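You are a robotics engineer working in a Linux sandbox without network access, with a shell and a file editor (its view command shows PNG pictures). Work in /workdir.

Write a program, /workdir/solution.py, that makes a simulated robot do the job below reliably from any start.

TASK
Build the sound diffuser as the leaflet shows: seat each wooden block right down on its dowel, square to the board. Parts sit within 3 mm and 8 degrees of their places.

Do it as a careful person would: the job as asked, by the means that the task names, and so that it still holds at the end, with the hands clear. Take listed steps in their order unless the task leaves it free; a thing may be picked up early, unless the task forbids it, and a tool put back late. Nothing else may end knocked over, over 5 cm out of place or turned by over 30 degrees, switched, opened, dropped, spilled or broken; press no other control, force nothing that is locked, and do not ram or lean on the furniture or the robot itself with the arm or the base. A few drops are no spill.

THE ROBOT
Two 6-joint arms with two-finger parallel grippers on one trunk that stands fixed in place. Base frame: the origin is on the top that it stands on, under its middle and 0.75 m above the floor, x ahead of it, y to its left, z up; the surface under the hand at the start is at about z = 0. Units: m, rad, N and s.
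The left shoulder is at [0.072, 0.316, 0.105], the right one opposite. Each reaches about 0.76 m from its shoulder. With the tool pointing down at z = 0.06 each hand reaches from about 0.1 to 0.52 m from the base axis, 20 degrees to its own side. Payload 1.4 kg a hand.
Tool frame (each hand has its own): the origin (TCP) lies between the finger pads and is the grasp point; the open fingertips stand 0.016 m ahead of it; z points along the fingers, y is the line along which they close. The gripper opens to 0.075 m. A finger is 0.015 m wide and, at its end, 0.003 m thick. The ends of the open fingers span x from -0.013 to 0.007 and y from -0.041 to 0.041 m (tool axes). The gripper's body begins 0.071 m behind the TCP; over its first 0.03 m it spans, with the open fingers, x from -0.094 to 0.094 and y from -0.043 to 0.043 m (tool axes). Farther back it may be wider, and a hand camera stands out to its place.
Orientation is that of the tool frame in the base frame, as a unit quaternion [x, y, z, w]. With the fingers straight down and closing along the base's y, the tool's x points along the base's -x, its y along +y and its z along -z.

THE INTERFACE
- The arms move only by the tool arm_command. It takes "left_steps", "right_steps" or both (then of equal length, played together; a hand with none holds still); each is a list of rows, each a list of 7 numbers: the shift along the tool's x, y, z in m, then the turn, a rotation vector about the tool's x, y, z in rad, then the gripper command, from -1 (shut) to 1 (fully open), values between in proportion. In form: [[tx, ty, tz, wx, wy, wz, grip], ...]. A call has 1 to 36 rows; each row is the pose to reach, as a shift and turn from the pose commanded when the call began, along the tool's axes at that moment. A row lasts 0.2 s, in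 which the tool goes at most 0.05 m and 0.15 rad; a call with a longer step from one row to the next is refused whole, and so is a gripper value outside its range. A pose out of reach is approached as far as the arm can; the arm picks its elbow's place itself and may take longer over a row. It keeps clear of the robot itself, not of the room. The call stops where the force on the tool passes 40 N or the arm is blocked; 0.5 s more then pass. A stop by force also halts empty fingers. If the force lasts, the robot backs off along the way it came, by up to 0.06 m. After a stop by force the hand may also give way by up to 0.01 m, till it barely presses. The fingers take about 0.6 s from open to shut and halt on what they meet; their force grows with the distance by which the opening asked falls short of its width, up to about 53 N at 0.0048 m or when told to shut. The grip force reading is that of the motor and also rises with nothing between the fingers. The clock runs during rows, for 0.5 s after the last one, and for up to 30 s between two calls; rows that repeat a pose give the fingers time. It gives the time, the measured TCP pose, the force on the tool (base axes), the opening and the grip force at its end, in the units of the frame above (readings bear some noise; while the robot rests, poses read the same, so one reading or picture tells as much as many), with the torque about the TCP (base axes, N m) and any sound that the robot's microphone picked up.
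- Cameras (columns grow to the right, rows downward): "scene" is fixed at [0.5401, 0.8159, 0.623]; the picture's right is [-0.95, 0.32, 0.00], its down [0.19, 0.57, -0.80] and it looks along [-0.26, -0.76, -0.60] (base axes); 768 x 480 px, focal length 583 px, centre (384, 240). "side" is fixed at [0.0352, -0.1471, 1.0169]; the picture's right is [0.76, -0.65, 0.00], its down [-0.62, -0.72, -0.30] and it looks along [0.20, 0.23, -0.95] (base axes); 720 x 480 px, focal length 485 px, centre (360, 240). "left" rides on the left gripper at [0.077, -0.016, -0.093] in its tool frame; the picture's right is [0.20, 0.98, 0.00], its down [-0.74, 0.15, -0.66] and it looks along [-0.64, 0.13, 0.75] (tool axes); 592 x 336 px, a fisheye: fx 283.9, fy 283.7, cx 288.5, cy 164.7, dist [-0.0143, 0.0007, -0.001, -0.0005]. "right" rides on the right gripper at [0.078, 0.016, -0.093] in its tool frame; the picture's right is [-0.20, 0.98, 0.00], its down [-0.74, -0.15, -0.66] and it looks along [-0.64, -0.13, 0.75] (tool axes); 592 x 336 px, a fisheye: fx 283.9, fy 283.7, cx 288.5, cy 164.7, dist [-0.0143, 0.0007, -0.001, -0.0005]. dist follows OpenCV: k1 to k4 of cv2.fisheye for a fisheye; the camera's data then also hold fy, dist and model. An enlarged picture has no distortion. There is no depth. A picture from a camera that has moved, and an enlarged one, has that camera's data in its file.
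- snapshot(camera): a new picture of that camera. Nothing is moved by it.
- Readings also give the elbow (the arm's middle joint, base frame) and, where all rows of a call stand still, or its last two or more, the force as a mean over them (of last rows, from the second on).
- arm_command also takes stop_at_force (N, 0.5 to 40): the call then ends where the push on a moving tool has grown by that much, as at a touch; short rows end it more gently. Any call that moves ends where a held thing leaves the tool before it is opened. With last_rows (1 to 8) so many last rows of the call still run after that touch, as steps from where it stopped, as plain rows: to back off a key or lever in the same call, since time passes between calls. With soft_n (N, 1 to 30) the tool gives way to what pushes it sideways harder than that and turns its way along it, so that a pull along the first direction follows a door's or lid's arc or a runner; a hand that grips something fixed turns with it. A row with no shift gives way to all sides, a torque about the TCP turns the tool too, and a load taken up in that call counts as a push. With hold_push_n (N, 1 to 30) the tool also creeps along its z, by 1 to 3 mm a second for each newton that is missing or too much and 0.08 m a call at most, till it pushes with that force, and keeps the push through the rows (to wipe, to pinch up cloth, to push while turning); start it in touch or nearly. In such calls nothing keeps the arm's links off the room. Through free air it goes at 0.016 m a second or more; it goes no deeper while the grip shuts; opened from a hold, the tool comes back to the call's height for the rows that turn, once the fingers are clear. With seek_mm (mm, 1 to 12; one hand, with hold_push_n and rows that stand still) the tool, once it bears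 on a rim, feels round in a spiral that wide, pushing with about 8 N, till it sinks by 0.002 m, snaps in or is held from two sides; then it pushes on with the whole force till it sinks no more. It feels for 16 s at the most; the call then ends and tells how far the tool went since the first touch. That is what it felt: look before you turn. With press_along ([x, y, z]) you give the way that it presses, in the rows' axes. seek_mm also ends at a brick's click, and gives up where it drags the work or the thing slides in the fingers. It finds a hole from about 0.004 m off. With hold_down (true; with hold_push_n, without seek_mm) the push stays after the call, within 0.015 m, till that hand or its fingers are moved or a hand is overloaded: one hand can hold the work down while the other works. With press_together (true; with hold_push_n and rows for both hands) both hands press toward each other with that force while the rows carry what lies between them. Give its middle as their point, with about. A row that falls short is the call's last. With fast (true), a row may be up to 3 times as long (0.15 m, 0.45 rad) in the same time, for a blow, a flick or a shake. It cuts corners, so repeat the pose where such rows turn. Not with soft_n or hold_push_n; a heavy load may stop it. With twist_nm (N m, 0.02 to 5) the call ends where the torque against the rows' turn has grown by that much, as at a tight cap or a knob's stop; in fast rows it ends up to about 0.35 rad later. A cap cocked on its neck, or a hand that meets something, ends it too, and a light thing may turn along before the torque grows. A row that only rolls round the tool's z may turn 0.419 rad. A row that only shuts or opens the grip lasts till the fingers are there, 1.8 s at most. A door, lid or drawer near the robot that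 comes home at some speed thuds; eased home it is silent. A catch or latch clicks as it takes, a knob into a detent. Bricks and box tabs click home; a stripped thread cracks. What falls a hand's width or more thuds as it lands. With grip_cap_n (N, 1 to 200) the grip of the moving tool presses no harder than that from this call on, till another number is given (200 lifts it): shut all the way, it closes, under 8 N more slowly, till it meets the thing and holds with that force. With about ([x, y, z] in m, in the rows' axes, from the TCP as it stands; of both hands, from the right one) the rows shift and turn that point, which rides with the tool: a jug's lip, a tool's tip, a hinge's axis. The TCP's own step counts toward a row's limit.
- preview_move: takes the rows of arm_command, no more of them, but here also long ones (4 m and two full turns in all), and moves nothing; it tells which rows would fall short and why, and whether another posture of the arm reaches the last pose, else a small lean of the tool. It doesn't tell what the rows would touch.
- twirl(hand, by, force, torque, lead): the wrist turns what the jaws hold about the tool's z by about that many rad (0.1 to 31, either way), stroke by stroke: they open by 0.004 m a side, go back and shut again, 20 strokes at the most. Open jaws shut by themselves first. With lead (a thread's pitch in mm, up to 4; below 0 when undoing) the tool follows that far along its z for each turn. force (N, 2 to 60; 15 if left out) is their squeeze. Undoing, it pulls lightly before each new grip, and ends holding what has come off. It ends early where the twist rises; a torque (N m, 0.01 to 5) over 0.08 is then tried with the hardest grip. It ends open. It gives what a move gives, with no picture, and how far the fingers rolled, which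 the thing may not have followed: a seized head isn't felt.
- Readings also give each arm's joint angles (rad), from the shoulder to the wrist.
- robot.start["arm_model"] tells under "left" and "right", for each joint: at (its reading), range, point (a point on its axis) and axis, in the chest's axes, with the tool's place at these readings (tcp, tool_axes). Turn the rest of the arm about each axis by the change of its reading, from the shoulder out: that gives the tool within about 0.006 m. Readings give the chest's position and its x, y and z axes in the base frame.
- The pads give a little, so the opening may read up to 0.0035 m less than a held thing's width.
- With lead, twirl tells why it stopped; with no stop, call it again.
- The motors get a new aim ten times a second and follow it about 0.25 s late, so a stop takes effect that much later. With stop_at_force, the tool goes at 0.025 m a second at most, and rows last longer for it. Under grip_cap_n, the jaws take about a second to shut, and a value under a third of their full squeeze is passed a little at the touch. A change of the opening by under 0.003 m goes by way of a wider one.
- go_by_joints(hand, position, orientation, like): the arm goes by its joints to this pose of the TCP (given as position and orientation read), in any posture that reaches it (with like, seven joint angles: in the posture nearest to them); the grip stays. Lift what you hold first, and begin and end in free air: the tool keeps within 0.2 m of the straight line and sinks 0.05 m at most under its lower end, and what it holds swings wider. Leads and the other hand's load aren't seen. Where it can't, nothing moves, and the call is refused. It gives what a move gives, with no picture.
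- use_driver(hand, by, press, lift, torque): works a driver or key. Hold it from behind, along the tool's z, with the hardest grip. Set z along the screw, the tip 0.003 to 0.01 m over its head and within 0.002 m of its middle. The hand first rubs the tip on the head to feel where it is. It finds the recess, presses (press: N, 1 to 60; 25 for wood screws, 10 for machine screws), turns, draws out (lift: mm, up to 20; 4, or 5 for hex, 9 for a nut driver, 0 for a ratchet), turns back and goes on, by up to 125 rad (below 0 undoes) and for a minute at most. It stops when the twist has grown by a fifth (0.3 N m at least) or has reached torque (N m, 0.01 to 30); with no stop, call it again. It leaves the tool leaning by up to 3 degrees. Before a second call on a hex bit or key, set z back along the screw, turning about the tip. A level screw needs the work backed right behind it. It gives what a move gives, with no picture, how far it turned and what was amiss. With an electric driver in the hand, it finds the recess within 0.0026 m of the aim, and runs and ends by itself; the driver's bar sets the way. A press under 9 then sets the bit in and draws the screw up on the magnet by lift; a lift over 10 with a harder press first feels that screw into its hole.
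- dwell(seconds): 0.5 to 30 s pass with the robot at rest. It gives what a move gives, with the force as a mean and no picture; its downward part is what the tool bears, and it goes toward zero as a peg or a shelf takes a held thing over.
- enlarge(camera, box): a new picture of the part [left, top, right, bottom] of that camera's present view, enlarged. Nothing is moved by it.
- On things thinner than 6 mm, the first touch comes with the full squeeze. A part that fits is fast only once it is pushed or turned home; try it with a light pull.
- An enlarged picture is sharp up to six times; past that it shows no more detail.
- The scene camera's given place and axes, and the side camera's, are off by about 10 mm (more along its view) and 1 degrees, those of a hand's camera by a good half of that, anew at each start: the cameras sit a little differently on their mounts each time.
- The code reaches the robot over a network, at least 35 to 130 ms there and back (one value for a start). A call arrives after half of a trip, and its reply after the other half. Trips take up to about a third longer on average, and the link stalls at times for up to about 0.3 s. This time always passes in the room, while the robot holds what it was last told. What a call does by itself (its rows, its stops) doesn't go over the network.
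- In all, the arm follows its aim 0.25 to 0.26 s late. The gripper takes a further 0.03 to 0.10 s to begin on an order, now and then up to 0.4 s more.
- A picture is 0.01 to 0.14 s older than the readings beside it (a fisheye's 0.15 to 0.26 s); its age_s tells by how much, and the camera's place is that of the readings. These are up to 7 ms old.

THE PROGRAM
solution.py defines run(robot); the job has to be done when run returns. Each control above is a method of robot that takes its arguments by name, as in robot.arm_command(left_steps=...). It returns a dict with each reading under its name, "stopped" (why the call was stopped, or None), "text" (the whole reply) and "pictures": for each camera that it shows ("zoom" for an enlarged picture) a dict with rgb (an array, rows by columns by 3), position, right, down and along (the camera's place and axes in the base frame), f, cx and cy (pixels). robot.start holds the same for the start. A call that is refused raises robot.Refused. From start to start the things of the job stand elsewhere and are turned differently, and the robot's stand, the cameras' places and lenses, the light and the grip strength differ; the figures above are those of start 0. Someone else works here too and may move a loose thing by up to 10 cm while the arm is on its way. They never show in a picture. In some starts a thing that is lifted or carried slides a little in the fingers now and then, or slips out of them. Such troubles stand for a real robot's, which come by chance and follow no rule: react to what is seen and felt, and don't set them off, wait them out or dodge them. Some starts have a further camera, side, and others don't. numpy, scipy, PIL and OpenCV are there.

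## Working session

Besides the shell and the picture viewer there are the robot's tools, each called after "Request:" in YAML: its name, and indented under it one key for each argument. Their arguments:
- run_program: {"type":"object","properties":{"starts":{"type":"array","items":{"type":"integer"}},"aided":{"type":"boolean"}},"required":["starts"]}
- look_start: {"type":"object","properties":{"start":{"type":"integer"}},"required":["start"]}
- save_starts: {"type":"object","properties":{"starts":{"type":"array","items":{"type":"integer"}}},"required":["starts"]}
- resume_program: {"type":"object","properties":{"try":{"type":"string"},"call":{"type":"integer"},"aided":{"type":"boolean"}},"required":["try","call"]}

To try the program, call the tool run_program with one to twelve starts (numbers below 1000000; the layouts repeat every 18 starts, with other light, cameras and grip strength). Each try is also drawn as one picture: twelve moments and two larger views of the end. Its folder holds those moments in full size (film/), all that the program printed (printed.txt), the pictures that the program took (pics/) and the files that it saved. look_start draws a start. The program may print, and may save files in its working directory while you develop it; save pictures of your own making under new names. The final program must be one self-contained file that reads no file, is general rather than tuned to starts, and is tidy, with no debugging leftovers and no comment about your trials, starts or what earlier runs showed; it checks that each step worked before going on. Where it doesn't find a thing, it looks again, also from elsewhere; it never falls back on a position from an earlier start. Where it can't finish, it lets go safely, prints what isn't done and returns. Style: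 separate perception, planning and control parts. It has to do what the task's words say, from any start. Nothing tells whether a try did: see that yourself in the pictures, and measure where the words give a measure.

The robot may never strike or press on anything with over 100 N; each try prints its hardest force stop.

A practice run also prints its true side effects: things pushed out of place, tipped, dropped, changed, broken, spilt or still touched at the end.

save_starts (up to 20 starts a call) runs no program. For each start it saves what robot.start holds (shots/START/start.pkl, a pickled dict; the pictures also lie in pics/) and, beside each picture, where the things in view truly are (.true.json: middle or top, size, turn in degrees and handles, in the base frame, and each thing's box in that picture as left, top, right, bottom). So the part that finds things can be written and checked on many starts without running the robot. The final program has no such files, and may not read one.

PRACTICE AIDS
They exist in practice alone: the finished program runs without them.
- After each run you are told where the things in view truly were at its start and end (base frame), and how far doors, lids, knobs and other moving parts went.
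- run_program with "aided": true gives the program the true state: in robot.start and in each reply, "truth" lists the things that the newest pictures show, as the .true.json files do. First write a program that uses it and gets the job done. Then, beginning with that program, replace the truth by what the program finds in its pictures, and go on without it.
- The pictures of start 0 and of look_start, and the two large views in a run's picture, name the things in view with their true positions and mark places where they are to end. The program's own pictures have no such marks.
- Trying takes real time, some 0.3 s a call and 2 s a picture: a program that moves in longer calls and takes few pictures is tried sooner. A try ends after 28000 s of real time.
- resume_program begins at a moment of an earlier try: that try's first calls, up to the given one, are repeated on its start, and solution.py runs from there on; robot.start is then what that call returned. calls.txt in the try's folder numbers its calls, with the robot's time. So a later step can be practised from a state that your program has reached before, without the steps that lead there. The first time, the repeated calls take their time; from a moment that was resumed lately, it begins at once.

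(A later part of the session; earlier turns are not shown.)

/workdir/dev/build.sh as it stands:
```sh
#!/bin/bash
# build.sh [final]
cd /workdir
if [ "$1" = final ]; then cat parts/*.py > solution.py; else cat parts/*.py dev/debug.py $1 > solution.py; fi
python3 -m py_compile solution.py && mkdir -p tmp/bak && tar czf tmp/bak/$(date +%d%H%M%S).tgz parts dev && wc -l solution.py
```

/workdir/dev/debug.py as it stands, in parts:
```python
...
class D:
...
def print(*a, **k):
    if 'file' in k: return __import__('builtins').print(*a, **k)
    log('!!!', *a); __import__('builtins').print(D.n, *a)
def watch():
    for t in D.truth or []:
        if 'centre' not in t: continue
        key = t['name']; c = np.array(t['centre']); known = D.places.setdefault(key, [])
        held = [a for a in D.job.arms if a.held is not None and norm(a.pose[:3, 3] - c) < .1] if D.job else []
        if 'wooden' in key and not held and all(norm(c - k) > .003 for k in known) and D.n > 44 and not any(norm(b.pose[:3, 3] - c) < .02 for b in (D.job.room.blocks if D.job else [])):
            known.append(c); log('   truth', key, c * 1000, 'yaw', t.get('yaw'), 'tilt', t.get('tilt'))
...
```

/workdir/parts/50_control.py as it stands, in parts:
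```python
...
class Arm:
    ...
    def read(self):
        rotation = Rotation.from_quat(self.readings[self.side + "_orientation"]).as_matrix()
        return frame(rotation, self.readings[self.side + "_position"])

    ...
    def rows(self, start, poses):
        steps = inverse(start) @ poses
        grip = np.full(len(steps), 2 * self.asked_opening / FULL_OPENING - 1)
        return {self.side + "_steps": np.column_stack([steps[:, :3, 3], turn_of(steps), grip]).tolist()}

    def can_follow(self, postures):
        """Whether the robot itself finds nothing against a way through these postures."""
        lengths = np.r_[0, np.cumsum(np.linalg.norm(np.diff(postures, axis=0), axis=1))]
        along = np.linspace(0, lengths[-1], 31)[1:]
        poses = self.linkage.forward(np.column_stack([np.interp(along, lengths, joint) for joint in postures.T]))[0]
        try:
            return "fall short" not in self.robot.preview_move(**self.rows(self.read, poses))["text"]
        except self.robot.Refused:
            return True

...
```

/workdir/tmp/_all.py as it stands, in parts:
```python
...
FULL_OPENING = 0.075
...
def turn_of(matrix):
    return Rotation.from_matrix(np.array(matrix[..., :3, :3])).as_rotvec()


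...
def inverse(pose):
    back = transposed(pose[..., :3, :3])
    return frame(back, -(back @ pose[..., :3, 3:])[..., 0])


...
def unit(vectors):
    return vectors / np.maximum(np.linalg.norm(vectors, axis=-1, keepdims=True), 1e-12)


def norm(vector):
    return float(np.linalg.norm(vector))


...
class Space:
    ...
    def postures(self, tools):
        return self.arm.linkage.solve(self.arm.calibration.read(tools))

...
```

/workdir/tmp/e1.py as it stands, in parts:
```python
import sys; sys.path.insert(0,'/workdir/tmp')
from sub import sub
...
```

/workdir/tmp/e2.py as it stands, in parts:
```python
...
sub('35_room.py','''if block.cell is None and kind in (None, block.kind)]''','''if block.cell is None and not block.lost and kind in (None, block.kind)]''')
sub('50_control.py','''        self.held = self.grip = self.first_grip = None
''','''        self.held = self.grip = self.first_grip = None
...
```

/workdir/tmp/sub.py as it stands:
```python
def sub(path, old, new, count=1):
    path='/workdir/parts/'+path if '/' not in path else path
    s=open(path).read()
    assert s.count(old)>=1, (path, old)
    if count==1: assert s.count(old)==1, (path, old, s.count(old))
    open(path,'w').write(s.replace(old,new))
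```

Request:
run_program:
  starts: [23,24,30,32,34,36]
  aided: true

```text
start 23: the program ran to its end; ended at 62 s after 61 calls; force stops 0; side effects: none; picture: runs/012_start23/film.png
truly, at the start (base frame, m): short wooden block middle [0.176, -0.185, 0.015], turned -52.0 degrees; short wooden block middle [0.164, 0.315, 0.015], turned -107.0 degrees; short wooden block middle [0.204, 0.177, 0.015], turned 177.0 degrees; medium wooden block middle [0.279, -0.068, 0.028], turned -50.0 degrees; medium wooden block middle [0.372, 0.312, 0.028], turned -91.0 degrees; medium wooden block middle [0.481, -0.204, 0.028], turned -100.0 degrees; long wooden block middle [0.139, -0.023, 0.04], turned 13.0 degrees; long wooden block middle [0.426, 0.222, 0.04], turned -67.0 degrees; long wooden block middle [0.287, -0.174, 0.04], turned 10.0 degrees; long wooden block middle [0.335, 0.22, 0.04], turned -72.0 degrees; longest wooden block middle [0.494, 0.24, 0.053], turned 71.0 degrees; longest wooden block middle [0.434, 0.339, 0.053], turned 176.0 degrees; longest wooden block middle [0.462, -0.068, 0.053], turned 13.0 degrees; body sleeve middle [0.45, -0.295, 0.032], turned -90.0 degrees; head grille middle [0.41, -0.385, 0.035], turned -90.0 degrees; trim ring middle [0.31, -0.295, 0.005], turned -90.0 degrees
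truly, at the end (base frame, m): short wooden block middle [0.176, -0.185, 0.015], turned -52.0 degrees; short wooden block middle [0.164, 0.315, 0.015], turned -107.0 degrees; short wooden block middle [0.204, 0.177, 0.015], turned 177.0 degrees; medium wooden block middle [0.279, -0.068, 0.028], turned -50.0 degrees; medium wooden block middle [0.372, 0.312, 0.028], turned -91.0 degrees; medium wooden block middle [0.481, -0.204, 0.028], turned -100.0 degrees; long wooden block middle [0.139, -0.023, 0.04], turned 13.0 degrees; long wooden block middle [0.426, 0.222, 0.04], turned -67.0 degrees; long wooden block middle [0.287, -0.174, 0.04], turned 10.0 degrees; long wooden block middle [0.335, 0.22, 0.04], turned -72.0 degrees; longest wooden block middle [0.494, 0.24, 0.053], turned 71.0 degrees; longest wooden block middle [0.434, 0.339, 0.053], turned 176.0 degrees; longest wooden block middle [0.462, -0.068, 0.053], turned 13.0 degrees; trim ring middle [0.31, -0.295, 0.005], turned -90.0 degrees; body sleeve middle [0.45, -0.295, 0.032], turned -90.0 degrees; transformer can middle [0.28, -0.385, 0.015], turned -90.0 degrees
16 there is no free way for the left arm
20 there is no free way for the left arm
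38 there is no free way for the right arm
49 there is no free way for the right arm
53 there is no free way for the right arm
57 there is no free way for the right arm
61 there is no free way for the right arm
61 Not done: no short block in row 2, column 2; no short block in row 3, column 3; no short block in row 4, column 1; no medium block in row 1, column 2; no medium block in row 3, column 1; no medium block in row 4, column 4; no long block in row 1, column 1; no long block in row 2, column 3; no long block in row 3, column 4; no long block in row 4, column 2; no longest block in row 1, column 3; no longest block in row 2, column 4; no longest block in row 3, column 2.

start 24: the program ran to its end; ended at 64 s after 59 calls; force stops 0; side effects: none; picture: runs/012_start24/film.png
truly, at the start (base frame, m): short wooden block middle [0.22, -0.229, 0.015], turned 64.0 degrees; short wooden block middle [0.305, 0.386, 0.015], turned -13.0 degrees; short wooden block middle [0.159, 0.159, 0.015], turned -109.0 degrees; medium wooden block middle [0.346, -0.082, 0.028], turned -80.0 degrees; medium wooden block middle [0.264, 0.319, 0.028], turned -68.0 degrees; medium wooden block middle [0.434, -0.201, 0.028], turned -87.0 degrees; long wooden block middle [0.221, -0.057, 0.04], turned 151.0 degrees; long wooden block middle [0.408, 0.239, 0.04], turned -131.0 degrees; long wooden block middle [0.346, -0.166, 0.04], turned -59.0 degrees; long wooden block middle [0.314, 0.252, 0.04], turned -80.0 degrees; longest wooden block middle [0.486, 0.254, 0.053], turned -98.0 degrees; longest wooden block middle [0.412, 0.353, 0.053], turned -92.0 degrees; longest wooden block middle [0.451, -0.092, 0.053], turned -100.0 degrees; body sleeve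 middle [0.45, -0.295, 0.032], turned -90.0 degrees; head grille middle [0.41, -0.385, 0.035], turned -90.0 degrees; trim ring middle [0.31, -0.295, 0.005], turned -90.0 degrees
truly, at the end (base frame, m): short wooden block middle [0.22, -0.229, 0.015], turned 64.0 degrees; short wooden block middle [0.305, 0.386, 0.015], turned -13.0 degrees; short wooden block middle [0.159, 0.159, 0.015], turned -109.0 degrees; medium wooden block middle [0.346, -0.082, 0.028], turned -80.0 degrees; medium wooden block middle [0.264, 0.319, 0.028], turned -68.0 degrees; medium wooden block middle [0.434, -0.201, 0.028], turned -87.0 degrees; long wooden block middle [0.221, -0.057, 0.04], turned 151.0 degrees; long wooden block middle [0.408, 0.239, 0.04], turned -131.0 degrees; long wooden block middle [0.346, -0.166, 0.04], turned -59.0 degrees; long wooden block middle [0.314, 0.252, 0.04], turned -80.0 degrees; longest wooden block middle [0.486, 0.254, 0.053], turned -98.0 degrees; longest wooden block middle [0.412, 0.353, 0.053], turned -92.0 degrees; longest wooden block middle [0.451, -0.092, 0.053], turned -100.0 degrees; trim ring middle [0.31, -0.295, 0.005], turned -90.0 degrees; body sleeve middle [0.45, -0.295, 0.032], turned -90.0 degrees; diffuser back board middle [0.37, 0.08, 0.017], turned -90.0 degrees
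16 there is no free way for the left arm
36 there is no free way for the right arm
47 there is no free way for the right arm
51 there is no free way for the right arm
55 there is no free way for the right arm
59 there is no free way for the right arm
59 Not done: no short block in row 2, column 2; no short block in row 3, column 3; no short block in row 4, column 1; no medium block in row 1, column 2; no medium block in row 3, column 1; no medium block in row 4, column 4; no long block in row 1, column 1; no long block in row 2, column 3; no long block in row 3, column 4; no long block in row 4, column 2; no longest block in row 1, column 3; no longest block in row 2, column 4; no longest block in row 3, column 2.

start 30: the program ran to its end; ended at 60 s after 61 calls; force stops 0; side effects: none; picture: runs/012_start30/film.png
truly, at the start (base frame, m): short wooden block middle [0.1, -0.086, 0.015], turned 93.0 degrees; short wooden block middle [0.193, 0.324, 0.015], turned -63.0 degrees; short wooden block middle [0.168, 0.143, 0.015], turned -45.0 degrees; medium wooden block middle [0.351, -0.075, 0.028], turned -90.0 degrees; medium wooden block middle [0.334, 0.305, 0.028], turned 96.0 degrees; medium wooden block middle [0.453, -0.188, 0.028], turned -49.0 degrees; long wooden block middle [0.171, 0.0, 0.04], turned -92.0 degrees; long wooden block middle [0.41, 0.28, 0.04], turned -121.0 degrees; long wooden block middle [0.323, -0.204, 0.04], turned 15.0 degrees; long wooden block middle [0.335, 0.234, 0.04], turned -67.0 degrees; longest wooden block middle [0.569, 0.285, 0.053], turned -51.0 degrees; longest wooden block middle [0.399, 0.388, 0.053], turned 140.0 degrees; longest wooden block middle [0.428, -0.089, 0.053], turned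 60.0 degrees; body sleeve middle [0.45, -0.295, 0.032], turned -90.0 degrees; head grille middle [0.41, -0.385, 0.035], turned -90.0 degrees; trim ring middle [0.31, -0.295, 0.005], turned -90.0 degrees
truly, at the end (base frame, m): short wooden block middle [0.1, -0.086, 0.015], turned 93.0 degrees; short wooden block middle [0.193, 0.324, 0.015], turned -63.0 degrees; short wooden block middle [0.168, 0.143, 0.015], turned -45.0 degrees; medium wooden block middle [0.351, -0.075, 0.028], turned -90.0 degrees; medium wooden block middle [0.334, 0.305, 0.028], turned 96.0 degrees; medium wooden block middle [0.453, -0.188, 0.028], turned -49.0 degrees; long wooden block middle [0.171, 0.0, 0.04], turned -92.0 degrees; long wooden block middle [0.41, 0.28, 0.04], turned -121.0 degrees; long wooden block middle [0.323, -0.204, 0.04], turned 15.0 degrees; long wooden block middle [0.335, 0.234, 0.04], turned -67.0 degrees; longest wooden block middle [0.569, 0.285, 0.053], turned -51.0 degrees; longest wooden block middle [0.399, 0.388, 0.053], turned 140.0 degrees; longest wooden block middle [0.428, -0.089, 0.053], turned 60.0 degrees; trim ring middle [0.31, -0.295, 0.005], turned -90.0 degrees; body sleeve middle [0.45, -0.295, 0.032], turned -90.0 degrees; diffuser back board middle [0.37, 0.08, 0.017], turned -90.0 degrees
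16 there is no free way for the left arm
20 there is no free way for the left arm
38 there is no free way for the right arm
49 there is no free way for the right arm
53 there is no free way for the right arm
57 there is no free way for the right arm
61 there is no free way for the right arm
61 Not done: no short block in row 2, column 2; no short block in row 3, column 3; no short block in row 4, column 1; no medium block in row 1, column 2; no medium block in row 3, column 1; no medium block in row 4, column 4; no long block in row 1, column 1; no long block in row 2, column 3; no long block in row 3, column 4; no long block in row 4, column 2; no longest block in row 1, column 3; no longest block in row 2, column 4; no longest block in row 3, column 2.

start 32: the program ran to its end; ended at 59 s after 59 calls; force stops 0; side effects: none; picture: runs/012_start32/film.png
truly, at the start (base frame, m): short wooden block middle [0.17, -0.216, 0.015], turned 89.0 degrees; short wooden block middle [0.175, 0.266, 0.015], turned -76.0 degrees; short wooden block middle [0.243, 0.267, 0.015], turned -96.0 degrees; medium wooden block middle [0.294, -0.102, 0.028], turned -114.0 degrees; medium wooden block middle [0.334, 0.431, 0.028], turned -58.0 degrees; medium wooden block middle [0.297, -0.191, 0.028], turned -21.0 degrees; long wooden block middle [0.227, -0.089, 0.04], turned 71.0 degrees; long wooden block middle [0.473, 0.235, 0.04], turned -87.0 degrees; long wooden block middle [0.405, -0.074, 0.04], turned -119.0 degrees; long wooden block middle [0.337, 0.263, 0.04], turned -115.0 degrees; longest wooden block middle [0.476, 0.3, 0.053], turned -66.0 degrees; longest wooden block middle [0.396, 0.363, 0.053], turned -73.0 degrees; longest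 wooden block middle [0.472, -0.1, 0.053], turned 90.0 degrees; body sleeve middle [0.45, -0.295, 0.032], turned -90.0 degrees; head grille middle [0.41, -0.385, 0.035], turned -90.0 degrees; trim ring middle [0.31, -0.295, 0.005], turned -90.0 degrees
truly, at the end (base frame, m): short wooden block middle [0.17, -0.216, 0.015], turned 89.0 degrees; short wooden block middle [0.175, 0.266, 0.015], turned -76.0 degrees; short wooden block middle [0.243, 0.267, 0.015], turned -96.0 degrees; medium wooden block middle [0.294, -0.102, 0.028], turned -114.0 degrees; medium wooden block middle [0.334, 0.431, 0.028], turned -58.0 degrees; medium wooden block middle [0.297, -0.191, 0.028], turned -21.0 degrees; long wooden block middle [0.227, -0.089, 0.04], turned 71.0 degrees; long wooden block middle [0.473, 0.235, 0.04], turned -87.0 degrees; long wooden block middle [0.405, -0.074, 0.04], turned -119.0 degrees; long wooden block middle [0.337, 0.263, 0.04], turned -115.0 degrees; longest wooden block middle [0.476, 0.3, 0.053], turned -66.0 degrees; longest wooden block middle [0.396, 0.363, 0.053], turned -73.0 degrees; longest wooden block middle [0.472, -0.1, 0.053], turned 90.0 degrees; trim ring middle [0.31, -0.295, 0.005], turned -90.0 degrees; body sleeve middle [0.45, -0.295, 0.032], turned -90.0 degrees; transformer can middle [0.28, -0.385, 0.015], turned -90.0 degrees
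16 there is no free way for the left arm
36 there is no free way for the right arm
47 there is no free way for the right arm
51 there is no free way for the right arm
55 there is no free way for the right arm
59 there is no free way for the right arm
59 Not done: no short block in row 2, column 2; no short block in row 3, column 3; no short block in row 4, column 1; no medium block in row 1, column 2; no medium block in row 3, column 1; no medium block in row 4, column 4; no long block in row 1, column 1; no long block in row 2, column 3; no long block in row 3, column 4; no long block in row 4, column 2; no longest block in row 1, column 3; no longest block in row 2, column 4; no longest block in row 3, column 2.

start 34: the program ran to its end; ended at 63 s after 61 calls; force stops 0; side effects: none; picture: runs/012_start34/film.png
truly, at the start (base frame, m): short wooden block middle [0.252, -0.205, 0.015], turned -65.0 degrees; short wooden block middle [0.17, 0.212, 0.015], turned -67.0 degrees; short wooden block middle [0.244, 0.303, 0.015], turned -105.0 degrees; medium wooden block middle [0.358, -0.102, 0.028], turned -110.0 degrees; medium wooden block middle [0.317, 0.382, 0.028], turned 149.0 degrees; medium wooden block middle [0.434, -0.165, 0.028], turned 170.0 degrees; long wooden block middle [0.168, 0.012, 0.04], turned 102.0 degrees; long wooden block middle [0.404, 0.261, 0.04], turned -111.0 degrees; long wooden block middle [0.259, -0.122, 0.04], turned -100.0 degrees; long wooden block middle [0.32, 0.26, 0.04], turned -62.0 degrees; longest wooden block middle [0.482, 0.256, 0.053], turned 53.0 degrees; longest wooden block middle [0.467, 0.329, 0.053], turned -66.0 degrees; longest wooden block middle [0.428, -0.075, 0.053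], turned -100.0 degrees; body sleeve middle [0.45, -0.295, 0.032], turned -90.0 degrees; head grille middle [0.41, -0.385, 0.035], turned -90.0 degrees; trim ring middle [0.31, -0.295, 0.005], turned -90.0 degrees
truly, at the end (base frame, m): short wooden block middle [0.252, -0.205, 0.015], turned -65.0 degrees; short wooden block middle [0.17, 0.212, 0.015], turned -67.0 degrees; short wooden block middle [0.244, 0.303, 0.015], turned -105.0 degrees; medium wooden block middle [0.358, -0.102, 0.028], turned -110.0 degrees; medium wooden block middle [0.317, 0.382, 0.028], turned 149.0 degrees; medium wooden block middle [0.434, -0.165, 0.028], turned 170.0 degrees; long wooden block middle [0.168, 0.012, 0.04], turned 102.0 degrees; long wooden block middle [0.404, 0.261, 0.04], turned -111.0 degrees; long wooden block middle [0.259, -0.122, 0.04], turned -100.0 degrees; long wooden block middle [0.32, 0.26, 0.04], turned -62.0 degrees; longest wooden block middle [0.482, 0.256, 0.053], turned 53.0 degrees; longest wooden block middle [0.467, 0.329, 0.053], turned -66.0 degrees; longest wooden block middle [0.428, -0.075, 0.053], turned -100.0 degrees; trim ring middle [0.31, -0.295, 0.005], turned -90.0 degrees; body sleeve middle [0.45, -0.295, 0.032], turned -90.0 degrees; diffuser back board middle [0.37, 0.08, 0.017], turned -90.0 degrees
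16 there is no free way for the left arm
20 there is no free way for the left arm
38 there is no free way for the right arm
49 there is no free way for the right arm
53 there is no free way for the right arm
57 there is no free way for the right arm
61 there is no free way for the right arm
61 Not done: no short block in row 2, column 2; no short block in row 3, column 3; no short block in row 4, column 1; no medium block in row 1, column 2; no medium block in row 3, column 1; no medium block in row 4, column 4; no long block in row 1, column 1; no long block in row 2, column 3; no long block in row 3, column 4; no long block in row 4, column 2; no longest block in row 1, column 3; no longest block in row 2, column 4; no longest block in row 3, column 2.

start 36: the program ran to its end; ended at 61 s after 59 calls; force stops 0; side effects: none; picture: runs/012_start36/film.png
truly, at the start (base frame, m): short wooden block middle [0.13, -0.08, 0.015], turned 28.0 degrees; short wooden block middle [0.15, 0.382, 0.015], turned -58.0 degrees; short wooden block middle [0.231, 0.303, 0.015], turned -74.0 degrees; medium wooden block middle [0.285, 0.007, 0.028], turned -66.0 degrees; medium wooden block middle [0.231, 0.416, 0.028], turned -122.0 degrees; medium wooden block middle [0.338, -0.084, 0.028], turned -79.0 degrees; long wooden block middle [0.158, 0.217, 0.04], turned -13.0 degrees; long wooden block middle [0.45, 0.333, 0.04], turned -109.0 degrees; long wooden block middle [0.272, -0.085, 0.04], turned -51.0 degrees; long wooden block middle [0.356, 0.326, 0.04], turned -102.0 degrees; longest wooden block middle [0.524, 0.417, 0.053], turned -109.0 degrees; longest wooden block middle [0.456, 0.438, 0.053], turned -109.0 degrees; longest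 wooden block middle [0.401, 0.017, 0.053], turned -98.0 degrees; head grille middle [0.41, -0.285, 0.035], turned -90.0 degrees; body sleeve middle [0.45, -0.195, 0.032], turned -90.0 degrees; transformer can middle [0.28, -0.285, 0.015], turned -90.0 degrees
truly, at the end (base frame, m): short wooden block middle [0.13, -0.08, 0.015], turned 28.0 degrees; short wooden block middle [0.15, 0.382, 0.015], turned -58.0 degrees; short wooden block middle [0.231, 0.303, 0.015], turned -74.0 degrees; medium wooden block middle [0.285, 0.007, 0.028], turned -66.0 degrees; medium wooden block middle [0.231, 0.416, 0.028], turned -122.0 degrees; medium wooden block middle [0.338, -0.084, 0.028], turned -79.0 degrees; long wooden block middle [0.158, 0.217, 0.04], turned -13.0 degrees; long wooden block middle [0.45, 0.333, 0.04], turned -109.0 degrees; long wooden block middle [0.272, -0.085, 0.04], turned -51.0 degrees; long wooden block middle [0.356, 0.326, 0.04], turned -102.0 degrees; longest wooden block middle [0.524, 0.417, 0.053], turned -109.0 degrees; longest wooden block middle [0.456, 0.438, 0.053], turned -109.0 degrees; longest wooden block middle [0.401, 0.017, 0.053], turned -98.0 degrees; trim ring middle [0.31, -0.195, 0.005], turned -90.0 degrees; transformer can middle [0.28, -0.285, 0.015], turned -90.0 degrees; body sleeve middle [0.45, -0.195, 0.032], turned -90.0 degrees
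16 there is no free way for the left arm
36 there is no free way for the right arm
47 there is no free way for the right arm
51 there is no free way for the right arm
55 there is no free way for the right arm
59 there is no free way for the right arm
59 Not done: no short block in row 2, column 2; no short block in row 3, column 3; no short block in row 4, column 1; no medium block in row 1, column 2; no medium block in row 3, column 1; no medium block in row 4, column 4; no long block in row 1, column 1; no long block in row 2, column 3; no long block in row 3, column 4; no long block in row 4, column 2; no longest block in row 1, column 3; no longest block in row 2, column 4; no longest block in row 3, column 2.
```

```bash
cd /workdir && cat runs/012_start24/log.txt | cut -c1-300 | head -24; python3 - <<'E'
import pickle,numpy as np
np.set_printoptions(precision=3,suppress=True,linewidth=200)
s,rec=pickle.load(open('runs/012_start24/rec.pkl','rb'))
for n,(nm,k,r) in enumerate(rec):
    if nm=='preview_move' and 'short' in r['text']:
        print(n, r['text']); print(np.array(list(k.values())[0])[[0,5,10,15,20,25,29]]); print([x[2] for x in rec[:n] if x[0]=='snapshot'][-1]['left_joint angles']); break
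E
```

```text
[13 14s]    preview left hand would fall short: row 27, 28, 29, 30 (row 27: joint 4 at its end (1 is at the shoulder); short by 0.016 m and 4.695 rad; another posture of the arm reaches the last pose)
[14 14s]    preview left hand would fall short: row 27, 28, 29, 30 (row 27: joint 4 at its end (1 is at the shoulder); short by 0.016 m and 4.765 rad; another posture of the arm reaches the last pose)
[15 14s]    preview left hand would fall short: row 27, 28, 29, 30 (row 27: joint 4 at its end (1 is at the shoulder); short by 0.014 m and 4.677 rad; another posture of the arm reaches the last pose)
[16 14s]    preview left hand would fall short: row 27, 28, 29, 30 (row 27: joint 4 at its end (1 is at the shoulder); short by 0.015 m and 4.8 rad; another posture of the arm reaches the last pose)
[16 14s] !!! there is no free way for the left arm
[33 46s]    preview right hand would fall short: row 24, 25, 26, 27, 28, 29, 30 (row 24: joint 4 at its end (1 is at the shoulder); short by 0.014 m and 4.259 rad; another posture of the arm reaches the last pose)
[34 46s]    preview right hand would fall short: row 25 (row 25: joint 4 at its end (1 is at the shoulder); short by 0.014 m and 4.398 rad; another posture of the arm reaches the last pose)
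[35 46s]    preview right hand would fall short: row 25 (row 25: joint 4 at its end (1 is at the shoulder); short by 0.016 m and 4.538 rad; another posture of the arm reaches the last pose)
[36 46s]    preview right hand would fall short: row 25 (row 25: joint 4 at its end (1 is at the shoulder); short by 0.011 m and 4.451 rad; another posture of the arm reaches the last pose)
[36 46s] !!! there is no free way for the right arm
[44 61s]    preview right hand would fall short: row 22, 23, 24, 25, 26, 27, 28, 29, 30 (row 22: joint 4 at its end (1 is at the shoulder); short by 0.009 m and 4.451 rad; another posture of the arm reaches the last pose)
[45 61s]    truth short wooden block [ 220. -229.   15.] yaw 64.0 tilt 0
[45 61s]    truth short wooden block [305. 386.  15.] yaw -13.0 tilt 0
[45 61s]    truth short wooden block [159. 159.  15.] yaw -109.0 tilt 0
[45 61s]    truth medium wooden block [346. -82.  28.] yaw -80.0 tilt 0
[45 61s]    truth medium wooden block [264. 319.  28.] yaw -68.0 tilt 0
[45 61s]    truth medium wooden block [ 434. -201.   28.] yaw -87.0 tilt 0
[45 61s]    truth long wooden block [221. -57.  40.] yaw 151.0 tilt 0
[45 61s]    truth long wooden block [408. 239.  40.] yaw -131.0 tilt 0
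[45 61s]    truth long wooden block [ 346. -166.   40.] yaw -59.0 tilt 0
[45 61s]    truth long wooden block [314. 252.  40.] yaw -80.0 tilt 0
[45 61s]    truth longest wooden block [486. 254.  53.] yaw -98.0 tilt 0
[45 61s]    truth longest wooden block [412. 353.  53.] yaw -92.0 tilt 0
[45 61s]    truth longest wooden block [451. -92.  53.] yaw -100.0 tilt 0
12 left hand would fall short: row 27, 28, 29, 30 (row 27: joint 4 at its end (1 is at the shoulder); short by 0.016 m and 4.695 rad; another posture of the arm reaches the last pose)
[[ 0.002 -0.008  0.003  0.015  0.013  0.116  0.547]
 [ 0.008 -0.047  0.011  0.084  0.042  0.705  0.547]
 [ 0.016 -0.092  0.01   0.138  0.009  1.309  0.547]
 [ 0.03  -0.144 -0.002  0.159 -0.093  1.916  0.547]
 [ 0.059 -0.199 -0.028  0.119 -0.277  2.514  0.547]
 [ 0.108 -0.245 -0.07  -0.026 -0.566  3.074  0.547]
 [ 0.161 -0.267 -0.112  0.201  0.676 -2.609  0.547]]Traceback (most recent call last):
  File "<stdin>", line 6, in <module>
IndexError: list index out of range
```

```bash
cd /workdir && python3 - <<'E'
import sys; sys.path.insert(0,'/workdir/tmp')
from sub import sub
sub('50_control.py','''        steps = inverse(start) @ poses
        grip = np.full(len(steps), 2 * self.asked_opening / FULL_OPENING - 1)
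        return {self.side + "_steps": np.column_stack([steps[:, :3, 3], turn_of(steps), grip]).tolist()}
''','''        """A call's rows through these poses, their turns running on past half a circle."""
        steps = inverse(start) @ poses
        turns = turn_of(steps)
        for before, after in zip(turns, turns[1:]):
            if norm(after - before) > np.pi:
                after -= 2 * np.pi * unit(after)
        grip = np.full(len(steps), 2 * self.asked_opening / FULL_OPENING - 1)
        return {self.side + "_steps": np.column_stack([steps[:, :3, 3], turns, grip]).tolist()}
''')
sub('50_control.py','''"""Whether the robot itself finds nothing against a way through these postures."""''','''"""Whether a way through these postures keeps clear of the robot itself, by its own reckoning."""''')
sub('50_control.py','''"fall short" not in''','''"would meet" not in''')
s=open('dev/debug.py').read().replace("and D.n > 44 and","and D.job and D.job.room.board and")
open('dev/debug.py','w').write(s)
E
dev/build.sh tmp/drops.py
```

```text
2323 solution.py
```

Request:
run_program:
  starts: [23,24,30,32]
  aided: true

```text
start 23: the program ran to its end; ended at 1752 s after 923 calls; force stops 0; side effects: none; picture: runs/013_start23/film.png
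truly, at the start (base frame, m): short wooden block middle [0.176, -0.185, 0.015], turned -52.0 degrees; short wooden block middle [0.164, 0.315, 0.015], turned -107.0 degrees; short wooden block middle [0.204, 0.177, 0.015], turned 177.0 degrees; medium wooden block middle [0.279, -0.068, 0.028], turned -50.0 degrees; medium wooden block middle [0.372, 0.312, 0.028], turned -91.0 degrees; medium wooden block middle [0.481, -0.204, 0.028], turned -100.0 degrees; long wooden block middle [0.139, -0.023, 0.04], turned 13.0 degrees; long wooden block middle [0.426, 0.222, 0.04], turned -67.0 degrees; long wooden block middle [0.287, -0.174, 0.04], turned 10.0 degrees; long wooden block middle [0.335, 0.22, 0.04], turned -72.0 degrees; longest wooden block middle [0.494, 0.24, 0.053], turned 71.0 degrees; longest wooden block middle [0.434, 0.339, 0.053], turned 176.0 degrees; longest wooden block middle [0.462, -0.068, 0.053], turned 13.0 degrees; body sleeve middle [0.45, -0.295, 0.032], turned -90.0 degrees; head grille middle [0.41, -0.385, 0.035], turned -90.0 degrees; trim ring middle [0.31, -0.295, 0.005], turned -90.0 degrees
truly, at the end (base frame, m): short wooden block middle [0.349, 0.059, 0.033], turned 90.0 degrees; short wooden block middle [0.308, 0.142, 0.033], turned -180.0 degrees; short wooden block middle [0.391, 0.101, 0.033], turned -180.0 degrees; medium wooden block middle [0.432, 0.1, 0.046], turned 0.0 degrees; medium wooden block middle [0.349, 0.142, 0.046], turned -89.0 degrees; medium wooden block middle [0.308, 0.018, 0.046], turned -179.0 degrees; long wooden block middle [0.432, 0.142, 0.058], turned 0.0 degrees; long wooden block middle [0.391, 0.059, 0.058], turned -90.0 degrees; long wooden block middle [0.349, 0.017, 0.058], turned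 0.0 degrees; long wooden block middle [0.308, 0.101, 0.058], turned 180.0 degrees; longest wooden block middle [0.349, 0.101, 0.071], turned 0.0 degrees; longest wooden block middle [0.432, 0.059, 0.071], turned -180.0 degrees; longest wooden block middle [0.391, 0.018, 0.071], turned 1.0 degrees; transformer can middle [0.28, -0.385, 0.015], turned -90.0 degrees; trim ring middle [0.31, -0.295, 0.005], turned -90.0 degrees; microphone chassis on its stand middle [0.38, -0.52, 0.056], turned -90.0 degrees
130 injected drop
198 injected drop
371 injected drop
438 the long block does not go onto its dowel
463 injected drop
585 injected drop
730 there is no free way for the left arm
744 the long block met something over the table
923 All thirteen blocks are seated.

start 24: the program ran to its end; ended at 1524 s after 787 calls; force stops 0; side effects: none; picture: runs/013_start24/film.png
truly, at the start (base frame, m): short wooden block middle [0.22, -0.229, 0.015], turned 64.0 degrees; short wooden block middle [0.305, 0.386, 0.015], turned -13.0 degrees; short wooden block middle [0.159, 0.159, 0.015], turned -109.0 degrees; medium wooden block middle [0.346, -0.082, 0.028], turned -80.0 degrees; medium wooden block middle [0.264, 0.319, 0.028], turned -68.0 degrees; medium wooden block middle [0.434, -0.201, 0.028], turned -87.0 degrees; long wooden block middle [0.221, -0.057, 0.04], turned 151.0 degrees; long wooden block middle [0.408, 0.239, 0.04], turned -131.0 degrees; long wooden block middle [0.346, -0.166, 0.04], turned -59.0 degrees; long wooden block middle [0.314, 0.252, 0.04], turned -80.0 degrees; longest wooden block middle [0.486, 0.254, 0.053], turned -98.0 degrees; longest wooden block middle [0.412, 0.353, 0.053], turned -92.0 degrees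; longest wooden block middle [0.451, -0.092, 0.053], turned -100.0 degrees; body sleeve middle [0.45, -0.295, 0.032], turned -90.0 degrees; head grille middle [0.41, -0.385, 0.035], turned -90.0 degrees; trim ring middle [0.31, -0.295, 0.005], turned -90.0 degrees
truly, at the end (base frame, m): short wooden block middle [0.349, 0.059, 0.033], turned -180.0 degrees; short wooden block middle [0.391, 0.101, 0.033], turned -180.0 degrees; short wooden block middle [0.308, 0.142, 0.033], turned -90.0 degrees; medium wooden block middle [0.432, 0.101, 0.046], turned 0.0 degrees; medium wooden block middle [0.349, 0.142, 0.046], turned 180.0 degrees; medium wooden block middle [0.308, 0.018, 0.046], turned -90.0 degrees; long wooden block middle [0.308, 0.101, 0.058], turned 180.0 degrees; long wooden block middle [0.391, 0.059, 0.058], turned -90.0 degrees; long wooden block middle [0.349, 0.018, 0.058], turned -89.0 degrees; long wooden block middle [0.432, 0.142, 0.058], turned 179.0 degrees; longest wooden block middle [0.349, 0.101, 0.071], turned 90.0 degrees; longest wooden block middle [0.432, 0.059, 0.071], turned -91.0 degrees; longest wooden block middle [0.391, 0.018, 0.071], turned -90.0 degrees; transformer can middle [0.28, -0.385, 0.015], turned -90.0 degrees; microphone chassis on its stand middle [0.38, -0.52, 0.056], turned -90.0 degrees; head grille middle [0.404, -0.403, 0.035], turned -94.0 degrees
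129 injected drop
225 injected drop
295 injected drop
425 injected drop
614 injected drop
787 All thirteen blocks are seated.

start 30: the program ran to its end; ended at 1947 s after 1047 calls; force stops 0; side effects: none; picture: runs/013_start30/film.png
truly, at the start (base frame, m): short wooden block middle [0.1, -0.086, 0.015], turned 93.0 degrees; short wooden block middle [0.193, 0.324, 0.015], turned -63.0 degrees; short wooden block middle [0.168, 0.143, 0.015], turned -45.0 degrees; medium wooden block middle [0.351, -0.075, 0.028], turned -90.0 degrees; medium wooden block middle [0.334, 0.305, 0.028], turned 96.0 degrees; medium wooden block middle [0.453, -0.188, 0.028], turned -49.0 degrees; long wooden block middle [0.171, 0.0, 0.04], turned -92.0 degrees; long wooden block middle [0.41, 0.28, 0.04], turned -121.0 degrees; long wooden block middle [0.323, -0.204, 0.04], turned 15.0 degrees; long wooden block middle [0.335, 0.234, 0.04], turned -67.0 degrees; longest wooden block middle [0.569, 0.285, 0.053], turned -51.0 degrees; longest wooden block middle [0.399, 0.388, 0.053], turned 140.0 degrees; longest wooden block middle [0.428, -0.089, 0.053], turned 60.0 degrees; body sleeve middle [0.45, -0.295, 0.032], turned -90.0 degrees; head grille middle [0.41, -0.385, 0.035], turned -90.0 degrees; trim ring middle [0.31, -0.295, 0.005], turned -90.0 degrees
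truly, at the end (base frame, m): short wooden block middle [0.35, 0.059, 0.033], turned 2.0 degrees; short wooden block middle [0.391, 0.101, 0.033], turned 0.0 degrees; short wooden block middle [0.308, 0.142, 0.033], turned 180.0 degrees; medium wooden block middle [0.432, 0.101, 0.046], turned -90.0 degrees; medium wooden block middle [0.349, 0.142, 0.046], turned 180.0 degrees; medium wooden block middle [0.308, 0.018, 0.046], turned -87.0 degrees; long wooden block middle [0.308, 0.1, 0.058], turned 0.0 degrees; long wooden block middle [0.391, 0.059, 0.058], turned 180.0 degrees; long wooden block middle [0.349, 0.018, 0.058], turned -90.0 degrees; long wooden block middle [0.432, 0.142, 0.058], turned 0.0 degrees; longest wooden block middle [0.433, 0.059, 0.071], turned -91.0 degrees; longest wooden block middle [0.391, 0.018, 0.071], turned 89.0 degrees; longest wooden block middle [0.35, 0.101, 0.071], turned 180.0 degrees; transformer can middle [0.278, -0.384, 0.015], turned -89.0 degrees; microphone chassis on its stand middle [0.38, -0.52, 0.056], turned -90.0 degrees; trim ring middle [0.311, -0.295, 0.005], turned -90.0 degrees
138 injected drop
171 there is no free way for the left arm
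293 injected drop
381 injected drop
507 injected drop
616 injected drop
636 the right hand met something beside the long block
643 the right hand met something beside the long block
650 the right hand met something beside the long block
657 the right hand met something beside the long block
664 the right hand met something beside the long block
671 the right hand met something beside the long block
678 the right hand met something beside the long block
685 the right hand met something beside the long block
692 the right hand met something beside the long block
825 the longest block met something over the table
1047 All thirteen blocks are seated.

start 32: the program ran to its end; ended at 1531 s after 786 calls; force stops 8, the hardest at 54 N; side effects: mk sleeve tipped; mk sleeve was pushed out of place; picture: runs/013_start32/film.png
truly, at the start (base frame, m): short wooden block middle [0.17, -0.216, 0.015], turned 89.0 degrees; short wooden block middle [0.175, 0.266, 0.015], turned -76.0 degrees; short wooden block middle [0.243, 0.267, 0.015], turned -96.0 degrees; medium wooden block middle [0.294, -0.102, 0.028], turned -114.0 degrees; medium wooden block middle [0.334, 0.431, 0.028], turned -58.0 degrees; medium wooden block middle [0.297, -0.191, 0.028], turned -21.0 degrees; long wooden block middle [0.227, -0.089, 0.04], turned 71.0 degrees; long wooden block middle [0.473, 0.235, 0.04], turned -87.0 degrees; long wooden block middle [0.405, -0.074, 0.04], turned -119.0 degrees; long wooden block middle [0.337, 0.263, 0.04], turned -115.0 degrees; longest wooden block middle [0.476, 0.3, 0.053], turned -66.0 degrees; longest wooden block middle [0.396, 0.363, 0.053], turned -73.0 degrees; longest wooden block middle [0.472, -0.1, 0.053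], turned 90.0 degrees; body sleeve middle [0.45, -0.295, 0.032], turned -90.0 degrees; head grille middle [0.41, -0.385, 0.035], turned -90.0 degrees; trim ring middle [0.31, -0.295, 0.005], turned -90.0 degrees
truly, at the end (base frame, m): short wooden block middle [0.308, 0.143, 0.033], turned -91.0 degrees; short wooden block middle [0.349, 0.059, 0.033], turned -90.0 degrees; short wooden block middle [0.391, 0.101, 0.033], turned -180.0 degrees; medium wooden block middle [0.432, 0.101, 0.046], turned -90.0 degrees; medium wooden block middle [0.349, 0.142, 0.046], turned 180.0 degrees; medium wooden block middle [0.308, 0.018, 0.046], turned -90.0 degrees; long wooden block middle [0.349, 0.018, 0.058], turned 0.0 degrees; long wooden block middle [0.391, 0.059, 0.058], turned 0.0 degrees; long wooden block middle [0.308, 0.101, 0.058], turned 0.0 degrees; long wooden block middle [0.432, 0.142, 0.058], turned 0.0 degrees; longest wooden block middle [0.349, 0.101, 0.071], turned -90.0 degrees; longest wooden block middle [0.505, -0.033, 0.027], turned -168.0 degrees; longest wooden block middle [0.391, 0.018, 0.071], turned 90.0 degrees; transformer can middle [0.28, -0.385, 0.015], turned -90.0 degrees; head grille middle [0.398, -0.39, 0.035], turned -100.0 degrees; trim ring middle [0.311, -0.296, 0.005], turned -90.0 degrees
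89 the right hand met something beside the short block
127 the left hand met something beside the short block
145 injected drop
177 the medium block met something over the table
185 the medium block met something over the table
198 the medium block met something over the table
296 injected drop
415 there is no free way for the left arm
429 the medium block met something over the table
570 injected drop
639 injected drop
717 injected drop
786 Not done: no longest block in row 1, column 3.
```

```bash
cd /workdir; grep -v "   load\|look . ok\|truth\|way up.*[0-9] $\|--- seat\|^\[[0-9]* [0-9]*s\] END" runs/013_start32/log.txt | cut -c1-235
```

```text
[56 115s] board [366.7  84.5   0. ] yaw -0.33 blocks 13 missing [] fixed ['scene', 'side']
[56 115s] left mount [-2.5  1.7  5.4] joints [-0.4  0.4 -0.1  3.1 -2.8  4.  -0.1 -0.   0.3  0.4] base [ 9.  10.3 -4.3] tool [-0.7 -0.4  0.8]
[56 115s] right mount [ 1.2 -4.7 -1.3] joints [ 0.1  0.1  0.1  3.2  0.8 -0.5 -0.4  1.2 -0.7  1.2] base [ 5.9  4.4 -4.4] tool [-0.2  0.2  1.1]
[56 115s] === TAKE left short [240.4 272.6  -0. ] [-0.   0.  -5.7] tilt 18  to (1, 1) strain 0.1 heading -0
[78 178s] --- SEATED short@(1, 1) [-0.2 -0.1  0.1] [ 0.  -0.   0.2]
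[78 178s] === TAKE right short [172.4 271.2   0. ] [ 0.   0.  14.1] tilt 34  to (2, 2) strain 0.9 heading 90
[89 205s] !!! the right hand met something beside the short block
[90 206s] === TAKE left short [172.4 272.5   0. ] [ 0.   0.  13.8] tilt 10  to (2, 2) strain 1.9 heading -90
[120 261s] --- SEATED short@(2, 2) [ 0.2 -0.   0.2] [-0.   0.1 -0.1]
[120 261s] === TAKE left short [ 163.8 -211.     0. ] [ 0.   0.  -1.5] tilt 26  to (3, 0) strain 0.4 heading -0
[127 272s] !!! the left hand met something beside the short block
[128 274s] === TAKE right short [ 163.8 -211.9   -0. ] [-0.  -0.  -0.9] tilt 10  to (3, 0) strain 1.4 heading 180
[145 309s] @@@ DROPPED short from [ 273.9 -131.5  112.5] tilt 3
[145 309s] !!! injected drop
[160 343s] find_fallen short 5 views 2s (array([ 256.7, -127.7,   15. ]), [-0.0, -0.0, -1.0], 'rests', True, [-0.0, np.float64(0.19), np.float64(0.32), np.float64(0.7), np.float64(0.44)], [0.0, 0.0, 0.0, -0.7, -0.75])
[160 343s] === TAKE right medium [ 292.2 -186.9    0. ] [ -0.    0.  -21.3] tilt 18  to [ 300. -290.] strain 0.0 heading 0
[170 369s]    way up short 0.58 FLIPPED
[177 381s]    cmd r 7 [ 2.6  0.1  8.3 -0.1  0.1 -0.1] {'stop_at_force': 15} F [-4.2 -1.1 16.6] w 39.1 stopped in row 6 (right hand): the force on the tool passed its limit at 43 N (the readings are from after the stop); the commanded p
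[177 381s] !!! the medium block met something over the table
[185 394s]    cmd r 6 [ 3.2 -0.5  7.1 -0.1  0.5  0. ] {'stop_at_force': 15} F [-2.3 -1.5 18.2] w 39.1 stopped in row 6 (right hand): the force on the tool passed its limit at 40 N (the readings are from after the stop); the commanded p
[185 394s] !!! the medium block met something over the table
[191 408s] look r UNLOCATED moved [ 0.1  0.7  0.5  0.1 -0.   0. ] medium [ 280.2 -289.1   25. ] [-0.  -0.1  0.8] 
[198 417s]    cmd r 6 [ 2.5  2.2  5.5 -0.3  0.4  0.3] {'stop_at_force': 15} F [-2.1  0.6 18.1] w 39.1 stopped in row 5 (right hand): the force on the tool passed its limit at 46 N (the readings are from after the stop); the commanded p
[198 417s] !!! the medium block met something over the table
[200 419s] look r UNLOCATED moved [ 0.  0.  0.  0. -0.  0.] medium [ 277.5 -291.6   27.4] [0.2 0.4 0.3] 
[209 431s] === TAKE right long [222.5 -83.5   0. ] [  0.    0.  -18.8] tilt 18  to [ 440. -390.] strain 0.0 heading -90
[224 464s] look r UNLOCATED moved [ 0.1  0.1 -0.   0.2 -0.   0. ] long [ 440.9 -389.6   25.7] [-0.2 -0.1  0.7] 
[230 473s] look r UNLOCATED moved [ 0.  0. -0.  0. -0.  0.]  
[230 473s] === TAKE left short [ 256.9 -127.2    0. ] [ -0.   -0.  -19.6] tilt 10  to (3, 0) strain 0.7 heading -0
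[257 525s] --- SEATED short@(3, 0) [-0.2  0.  -0.2] [-0.   0.1 -1.1]
[257 525s] === TAKE left medium [290.4 -95.7   0. ] [ -0.    0.  -25.9] tilt 18  to (0, 1) strain 0.0 heading -0
[282 560s] --- SEATED medium@(0, 1) [ 0.2  0.1 -0.3] [ 0.3  0.  -0.4]
[282 560s] === TAKE left medium [332.6 437.4  -0. ] [-0.  -0.  32.5] tilt 18  to (2, 0) strain 0.0 heading -0
[296 583s] @@@ DROPPED medium from [348.  221.5 193.1] tilt 14
[296 583s] !!! injected drop
[308 601s] find_fallen medium 5 views 2s (array([331. , 268.2,  20. ]), [0.15, -0.99, -0.0], 'rests', True, [np.float64(0.7), np.float64(0.13), np.float64(0.56), np.float64(0.61), -0.0], [0.29, 0.0, 0.0, 0.0, 0.0])
[308 601s] find_fallen long 5 views 2s (array([338.7, 338.6,  20. ]), [-0.1, 0.99, -0.0], 'rests', True, [np.float64(0.43), -0.0, -0.0, np.float64(0.35), np.float64(0.24)], [0.0, 0.0, 0.0, 0.0, 0.0])
[308 601s] === TAKE left long [342.7 298.8  20. ] [-6.1 57.   6.1] tilt 97 FALLEN z [-0.1, 0.99, -0.0] goal z [0.5, 0.87, 0.0] to [200. 250.] strain 3.0 heading -120
[329 643s] === TAKE left medium [326.9 295.3  20. ] [  8.3 -56.7   8.4] tilt 75 FALLEN z [0.14, -0.99, 0.0] goal z [-1.0, 0.0, 0.0] to [180. 110.] strain 2.0 heading 180
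[349 674s] === TAKE left long [178.9 214.3  20. ] [ 28.2  49.9 -29.5] tilt 52 FALLEN z [0.5, 0.87, -0.0] goal z [0.0, 0.0, 1.0] to [280. 270.] strain 0.0 heading -60
[372 729s] === TAKE left medium [208.1 108.1  20. ] [-57.3   0.4  -0.4] tilt 45 FALLEN z [-1.0, 0.01, -0.0] goal z [0.0, 0.0, 1.0] to [180. 170.] strain 0.0 heading 180
[376 744s]    way up medium 0.97 FLIPPED
[376 744s] === TAKE left medium [153.9 109.2  20. ] [57.3  0.2  0.2] tilt 68 FALLEN z [1.0, -0.0, 0.0] goal z [-1.0, 0.0, 0.0] to [180. 110.] strain 2.0 heading 180
[392 776s] look l UNLOCATED moved [-0.3 -0.3 -0.2  0.2 -0.1  0. ] medium [206.7 111.   44.6] [-57.3  -0.7   0.7] 
[399 784s] === TAKE left medium [208.5 110.2  20. ] [-57.3   0.   -0. ] tilt 45 FALLEN z [-1.0, 0.01, -0.0] goal z [0.0, 0.0, 1.0] to [180. 170.] strain 0.0 heading 180
[412 810s]    preview left hand would fall short: row 30 (row 30: the arm would meet the robot's body; short by 0.008 m and 0.017 rad; no clear posture reaches the last pose from here; it does with the tool turned by [0.175, -0.017, 0.
[413 810s]    preview left hand would fall short: row 30 (row 30: the arm would meet the robot's body; short by 0.007 m and 0.0 rad; no clear posture reaches the last pose from here; it does with the tool turned by [0.175, -0.017, 0.19
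[414 810s]    preview left hand would fall short: row 30 (row 30: the arm would meet the robot's body; short by 0.006 m and 0.0 rad; no clear posture reaches the last pose from here; it does with the tool turned by [0.175, -0.017, 0.19
[415 810s]    preview left hand would fall short: row 30 (row 30: the arm would meet the robot's body; short by 0.003 m and 0.07 rad; no clear posture reaches the last pose from here; it does with the tool turned by [0.175, -0.017, 0.1
[415 810s] !!! there is no free way for the left arm
[424 830s]    cmd l 4 [-10.7   1.4   5.8  -0.3  -1.7  -2. ] {} F [-7.9 -4.4 16.1] w 39.1 stopped in row 3 (left hand): the force on the tool passed its limit at 54 N (the readings are from after the stop) (hand on the robot's body); th
[425 831s]    cmd l 4 [-11.6   0.8   7.1  -0.9  -2.2  -2.8] {} F [-6.9 -4.  13.1] w 39.1 stopped in row 3 (left hand): the force on the tool passed its limit at 45 N (the readings are from after the stop) (hand on the robot's body); th
[426 833s]    cmd l 4 [-11.6   0.    7.7  -0.5  -2.1  -2.9] {} F [-8.6 -3.7 13. ] w 39.1 stopped in row 4 (left hand): the force on the tool passed its limit at 42 N (the readings are from after the stop) (hand on the robot's body); th
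[427 834s]    cmd l 4 [-11.7  -0.3   8.1  -0.2  -2.1  -3. ] {} F [-8.3 -5.2 11.1] w 39.1 stopped in row 4 (left hand): the force on the tool passed its limit at 41 N (the readings are from after the stop) (hand on the robot's body); th
[428 835s]    cmd l 4 [-11.6   0.    7.7  -0.7  -2.2  -3.1] {} F [-6.5 -2.8 13.9] w 39.1 stopped in row 4 (left hand): the force on the tool passed its limit at 42 N (the readings are from after the stop) (hand on the robot's body); th
[429 837s]    cmd l 12 [-15.8   0.1  11.6  -0.4  -1.7  -3. ] {'stop_at_force': 15} F [-6.5 -4.1 11.4] w 39.1 stopped in row 6 (left hand): the force on the tool changed by as much as was asked (hand on the robot's body); the commanded 
[429 837s] !!! the medium block met something over the table
[441 855s] === TAKE left medium [220.3 211.3  -0. ] [  0.  -0. -30.] tilt 18  to (2, 0) strain 0.0 heading -0
[467 896s] --- SEATED medium@(2, 0) [ 0.2 -0.2 -0.2] [ 0.3 -0.  -0.5]
[467 896s] === TAKE right medium [ 261.5 -249.     0. ] [  0.    0.  -30.3] tilt 18  to (3, 3) strain 0.0 heading -0
[496 952s] --- SEATED medium@(3, 3) [0.1 0.1 0. ] [0.4 0.  0.7]
[511 993s] find_fallen long 5 views 4s None
[525 1029s] find_fallen long 8 views 8s None
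[542 1078s] find_fallen long 5 views 5s None
[556 1120s] find_fallen long 8 views 7s None
[556 1120s] === TAKE left long [470.9 239.5   0. ] [-0.   0.   3.8] tilt 18  to (0, 0) strain 0.0 heading -90
[570 1149s] @@@ DROPPED long from [452.6 199.9 118.5] tilt -14
[570 1149s] !!! injected drop
[577 1162s] === TAKE left long [281.4 267.6   0. ] [ 0.   0.  30.8] tilt 18  to (0, 0) strain 0.0 heading -90
[600 1201s] --- SEATED long@(0, 0) [ 0.3 -0.1 -0.2] [ 0.  -0.  -0.4]
[600 1201s] === TAKE left long [468.3 235.9   0. ] [-0.   0.   3.2] tilt 18  to (1, 2) strain 0.0 heading -0
[622 1237s] --- SEATED long@(1, 2) [ 0.  -0.1 -0.3] [ 0.2  0.  -0.2]
[622 1237s] === TAKE right long [400.8 -70.1   0. ] [  0.    0.  -29.1] tilt 18  to (2, 3) strain 0.0 heading -0
[639 1270s] @@@ DROPPED long from [394.1 -56.2 105.6] tilt -17
[639 1270s] !!! injected drop
[646 1279s] === TAKE right long [ 438.9 -360.8    0. ] [0.  0.  1.2] tilt 18  to (2, 3) strain 0.0 heading -0
[655 1291s] look r UNLOCATED moved [ 0. -0.  0.  0. -0. -0.] long [ 439.3 -361.2   -0.1] [-0.2  0.   0.1] 
[673 1327s] --- SEATED long@(2, 3) [ 0.2  0.1 -0. ] [ 0.1  0.  -0.1]
[673 1327s] === TAKE right long [395.  -73.5   0. ] [  0.   -0.  -33.5] tilt 18  to (3, 1) strain 0.0 heading 90
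[701 1374s] --- SEATED long@(3, 1) [ 0.2  0.  -0.2] [ 0.1  0.2 -0.2]
[701 1374s] === TAKE left longest [395.4 369.2   0. ] [ 0.  -0.  16.8] tilt 26  to (0, 2) strain 0.1 heading -0
[717 1404s] @@@ DROPPED longest from [438.   50.4 247.9] tilt 14
[717 1404s] !!! injected drop
[729 1423s] find_fallen longest 5 views 3s (array([502. , -29.4,  26.1]), [-0.2, 0.98, -0.01], 'rests', np.False_, [np.float64(0.41), np.float64(0.36), np.float64(0.67), np.float64(0.64), np.float64(0.26)], [0.0, 0.0, 0.0, 0.0, 0.0])
[729 1423s] === TAKE right longest [465.5 -98.4   0. ] [0.  0.  4.2] tilt 18  to (1, 3) strain 0.5 heading -0
[757 1472s] --- SEATED longest@(1, 3) [0.1 0.1 0. ] [ 0.   0.  -0.3]
[757 1472s] === TAKE left longest [474.4 305.    0. ] [ 0.  -0.  24.8] tilt 18  to (2, 1) strain 0.0 heading -0
[769 1497s] look l UNLOCATED moved [-0. -0. -0. -0.  0. -0.] longest [474.6 304.4   0. ] [-0.1  0.1 24.5] 
[783 1520s] --- SEATED longest@(2, 1) [ 0.1  0.  -0. ] [ 0.1 -0.   0.2]
[786 1531s] !!! Not done: no longest block in row 1, column 3.
[786 1531s] real time 1521 cpu 334
```

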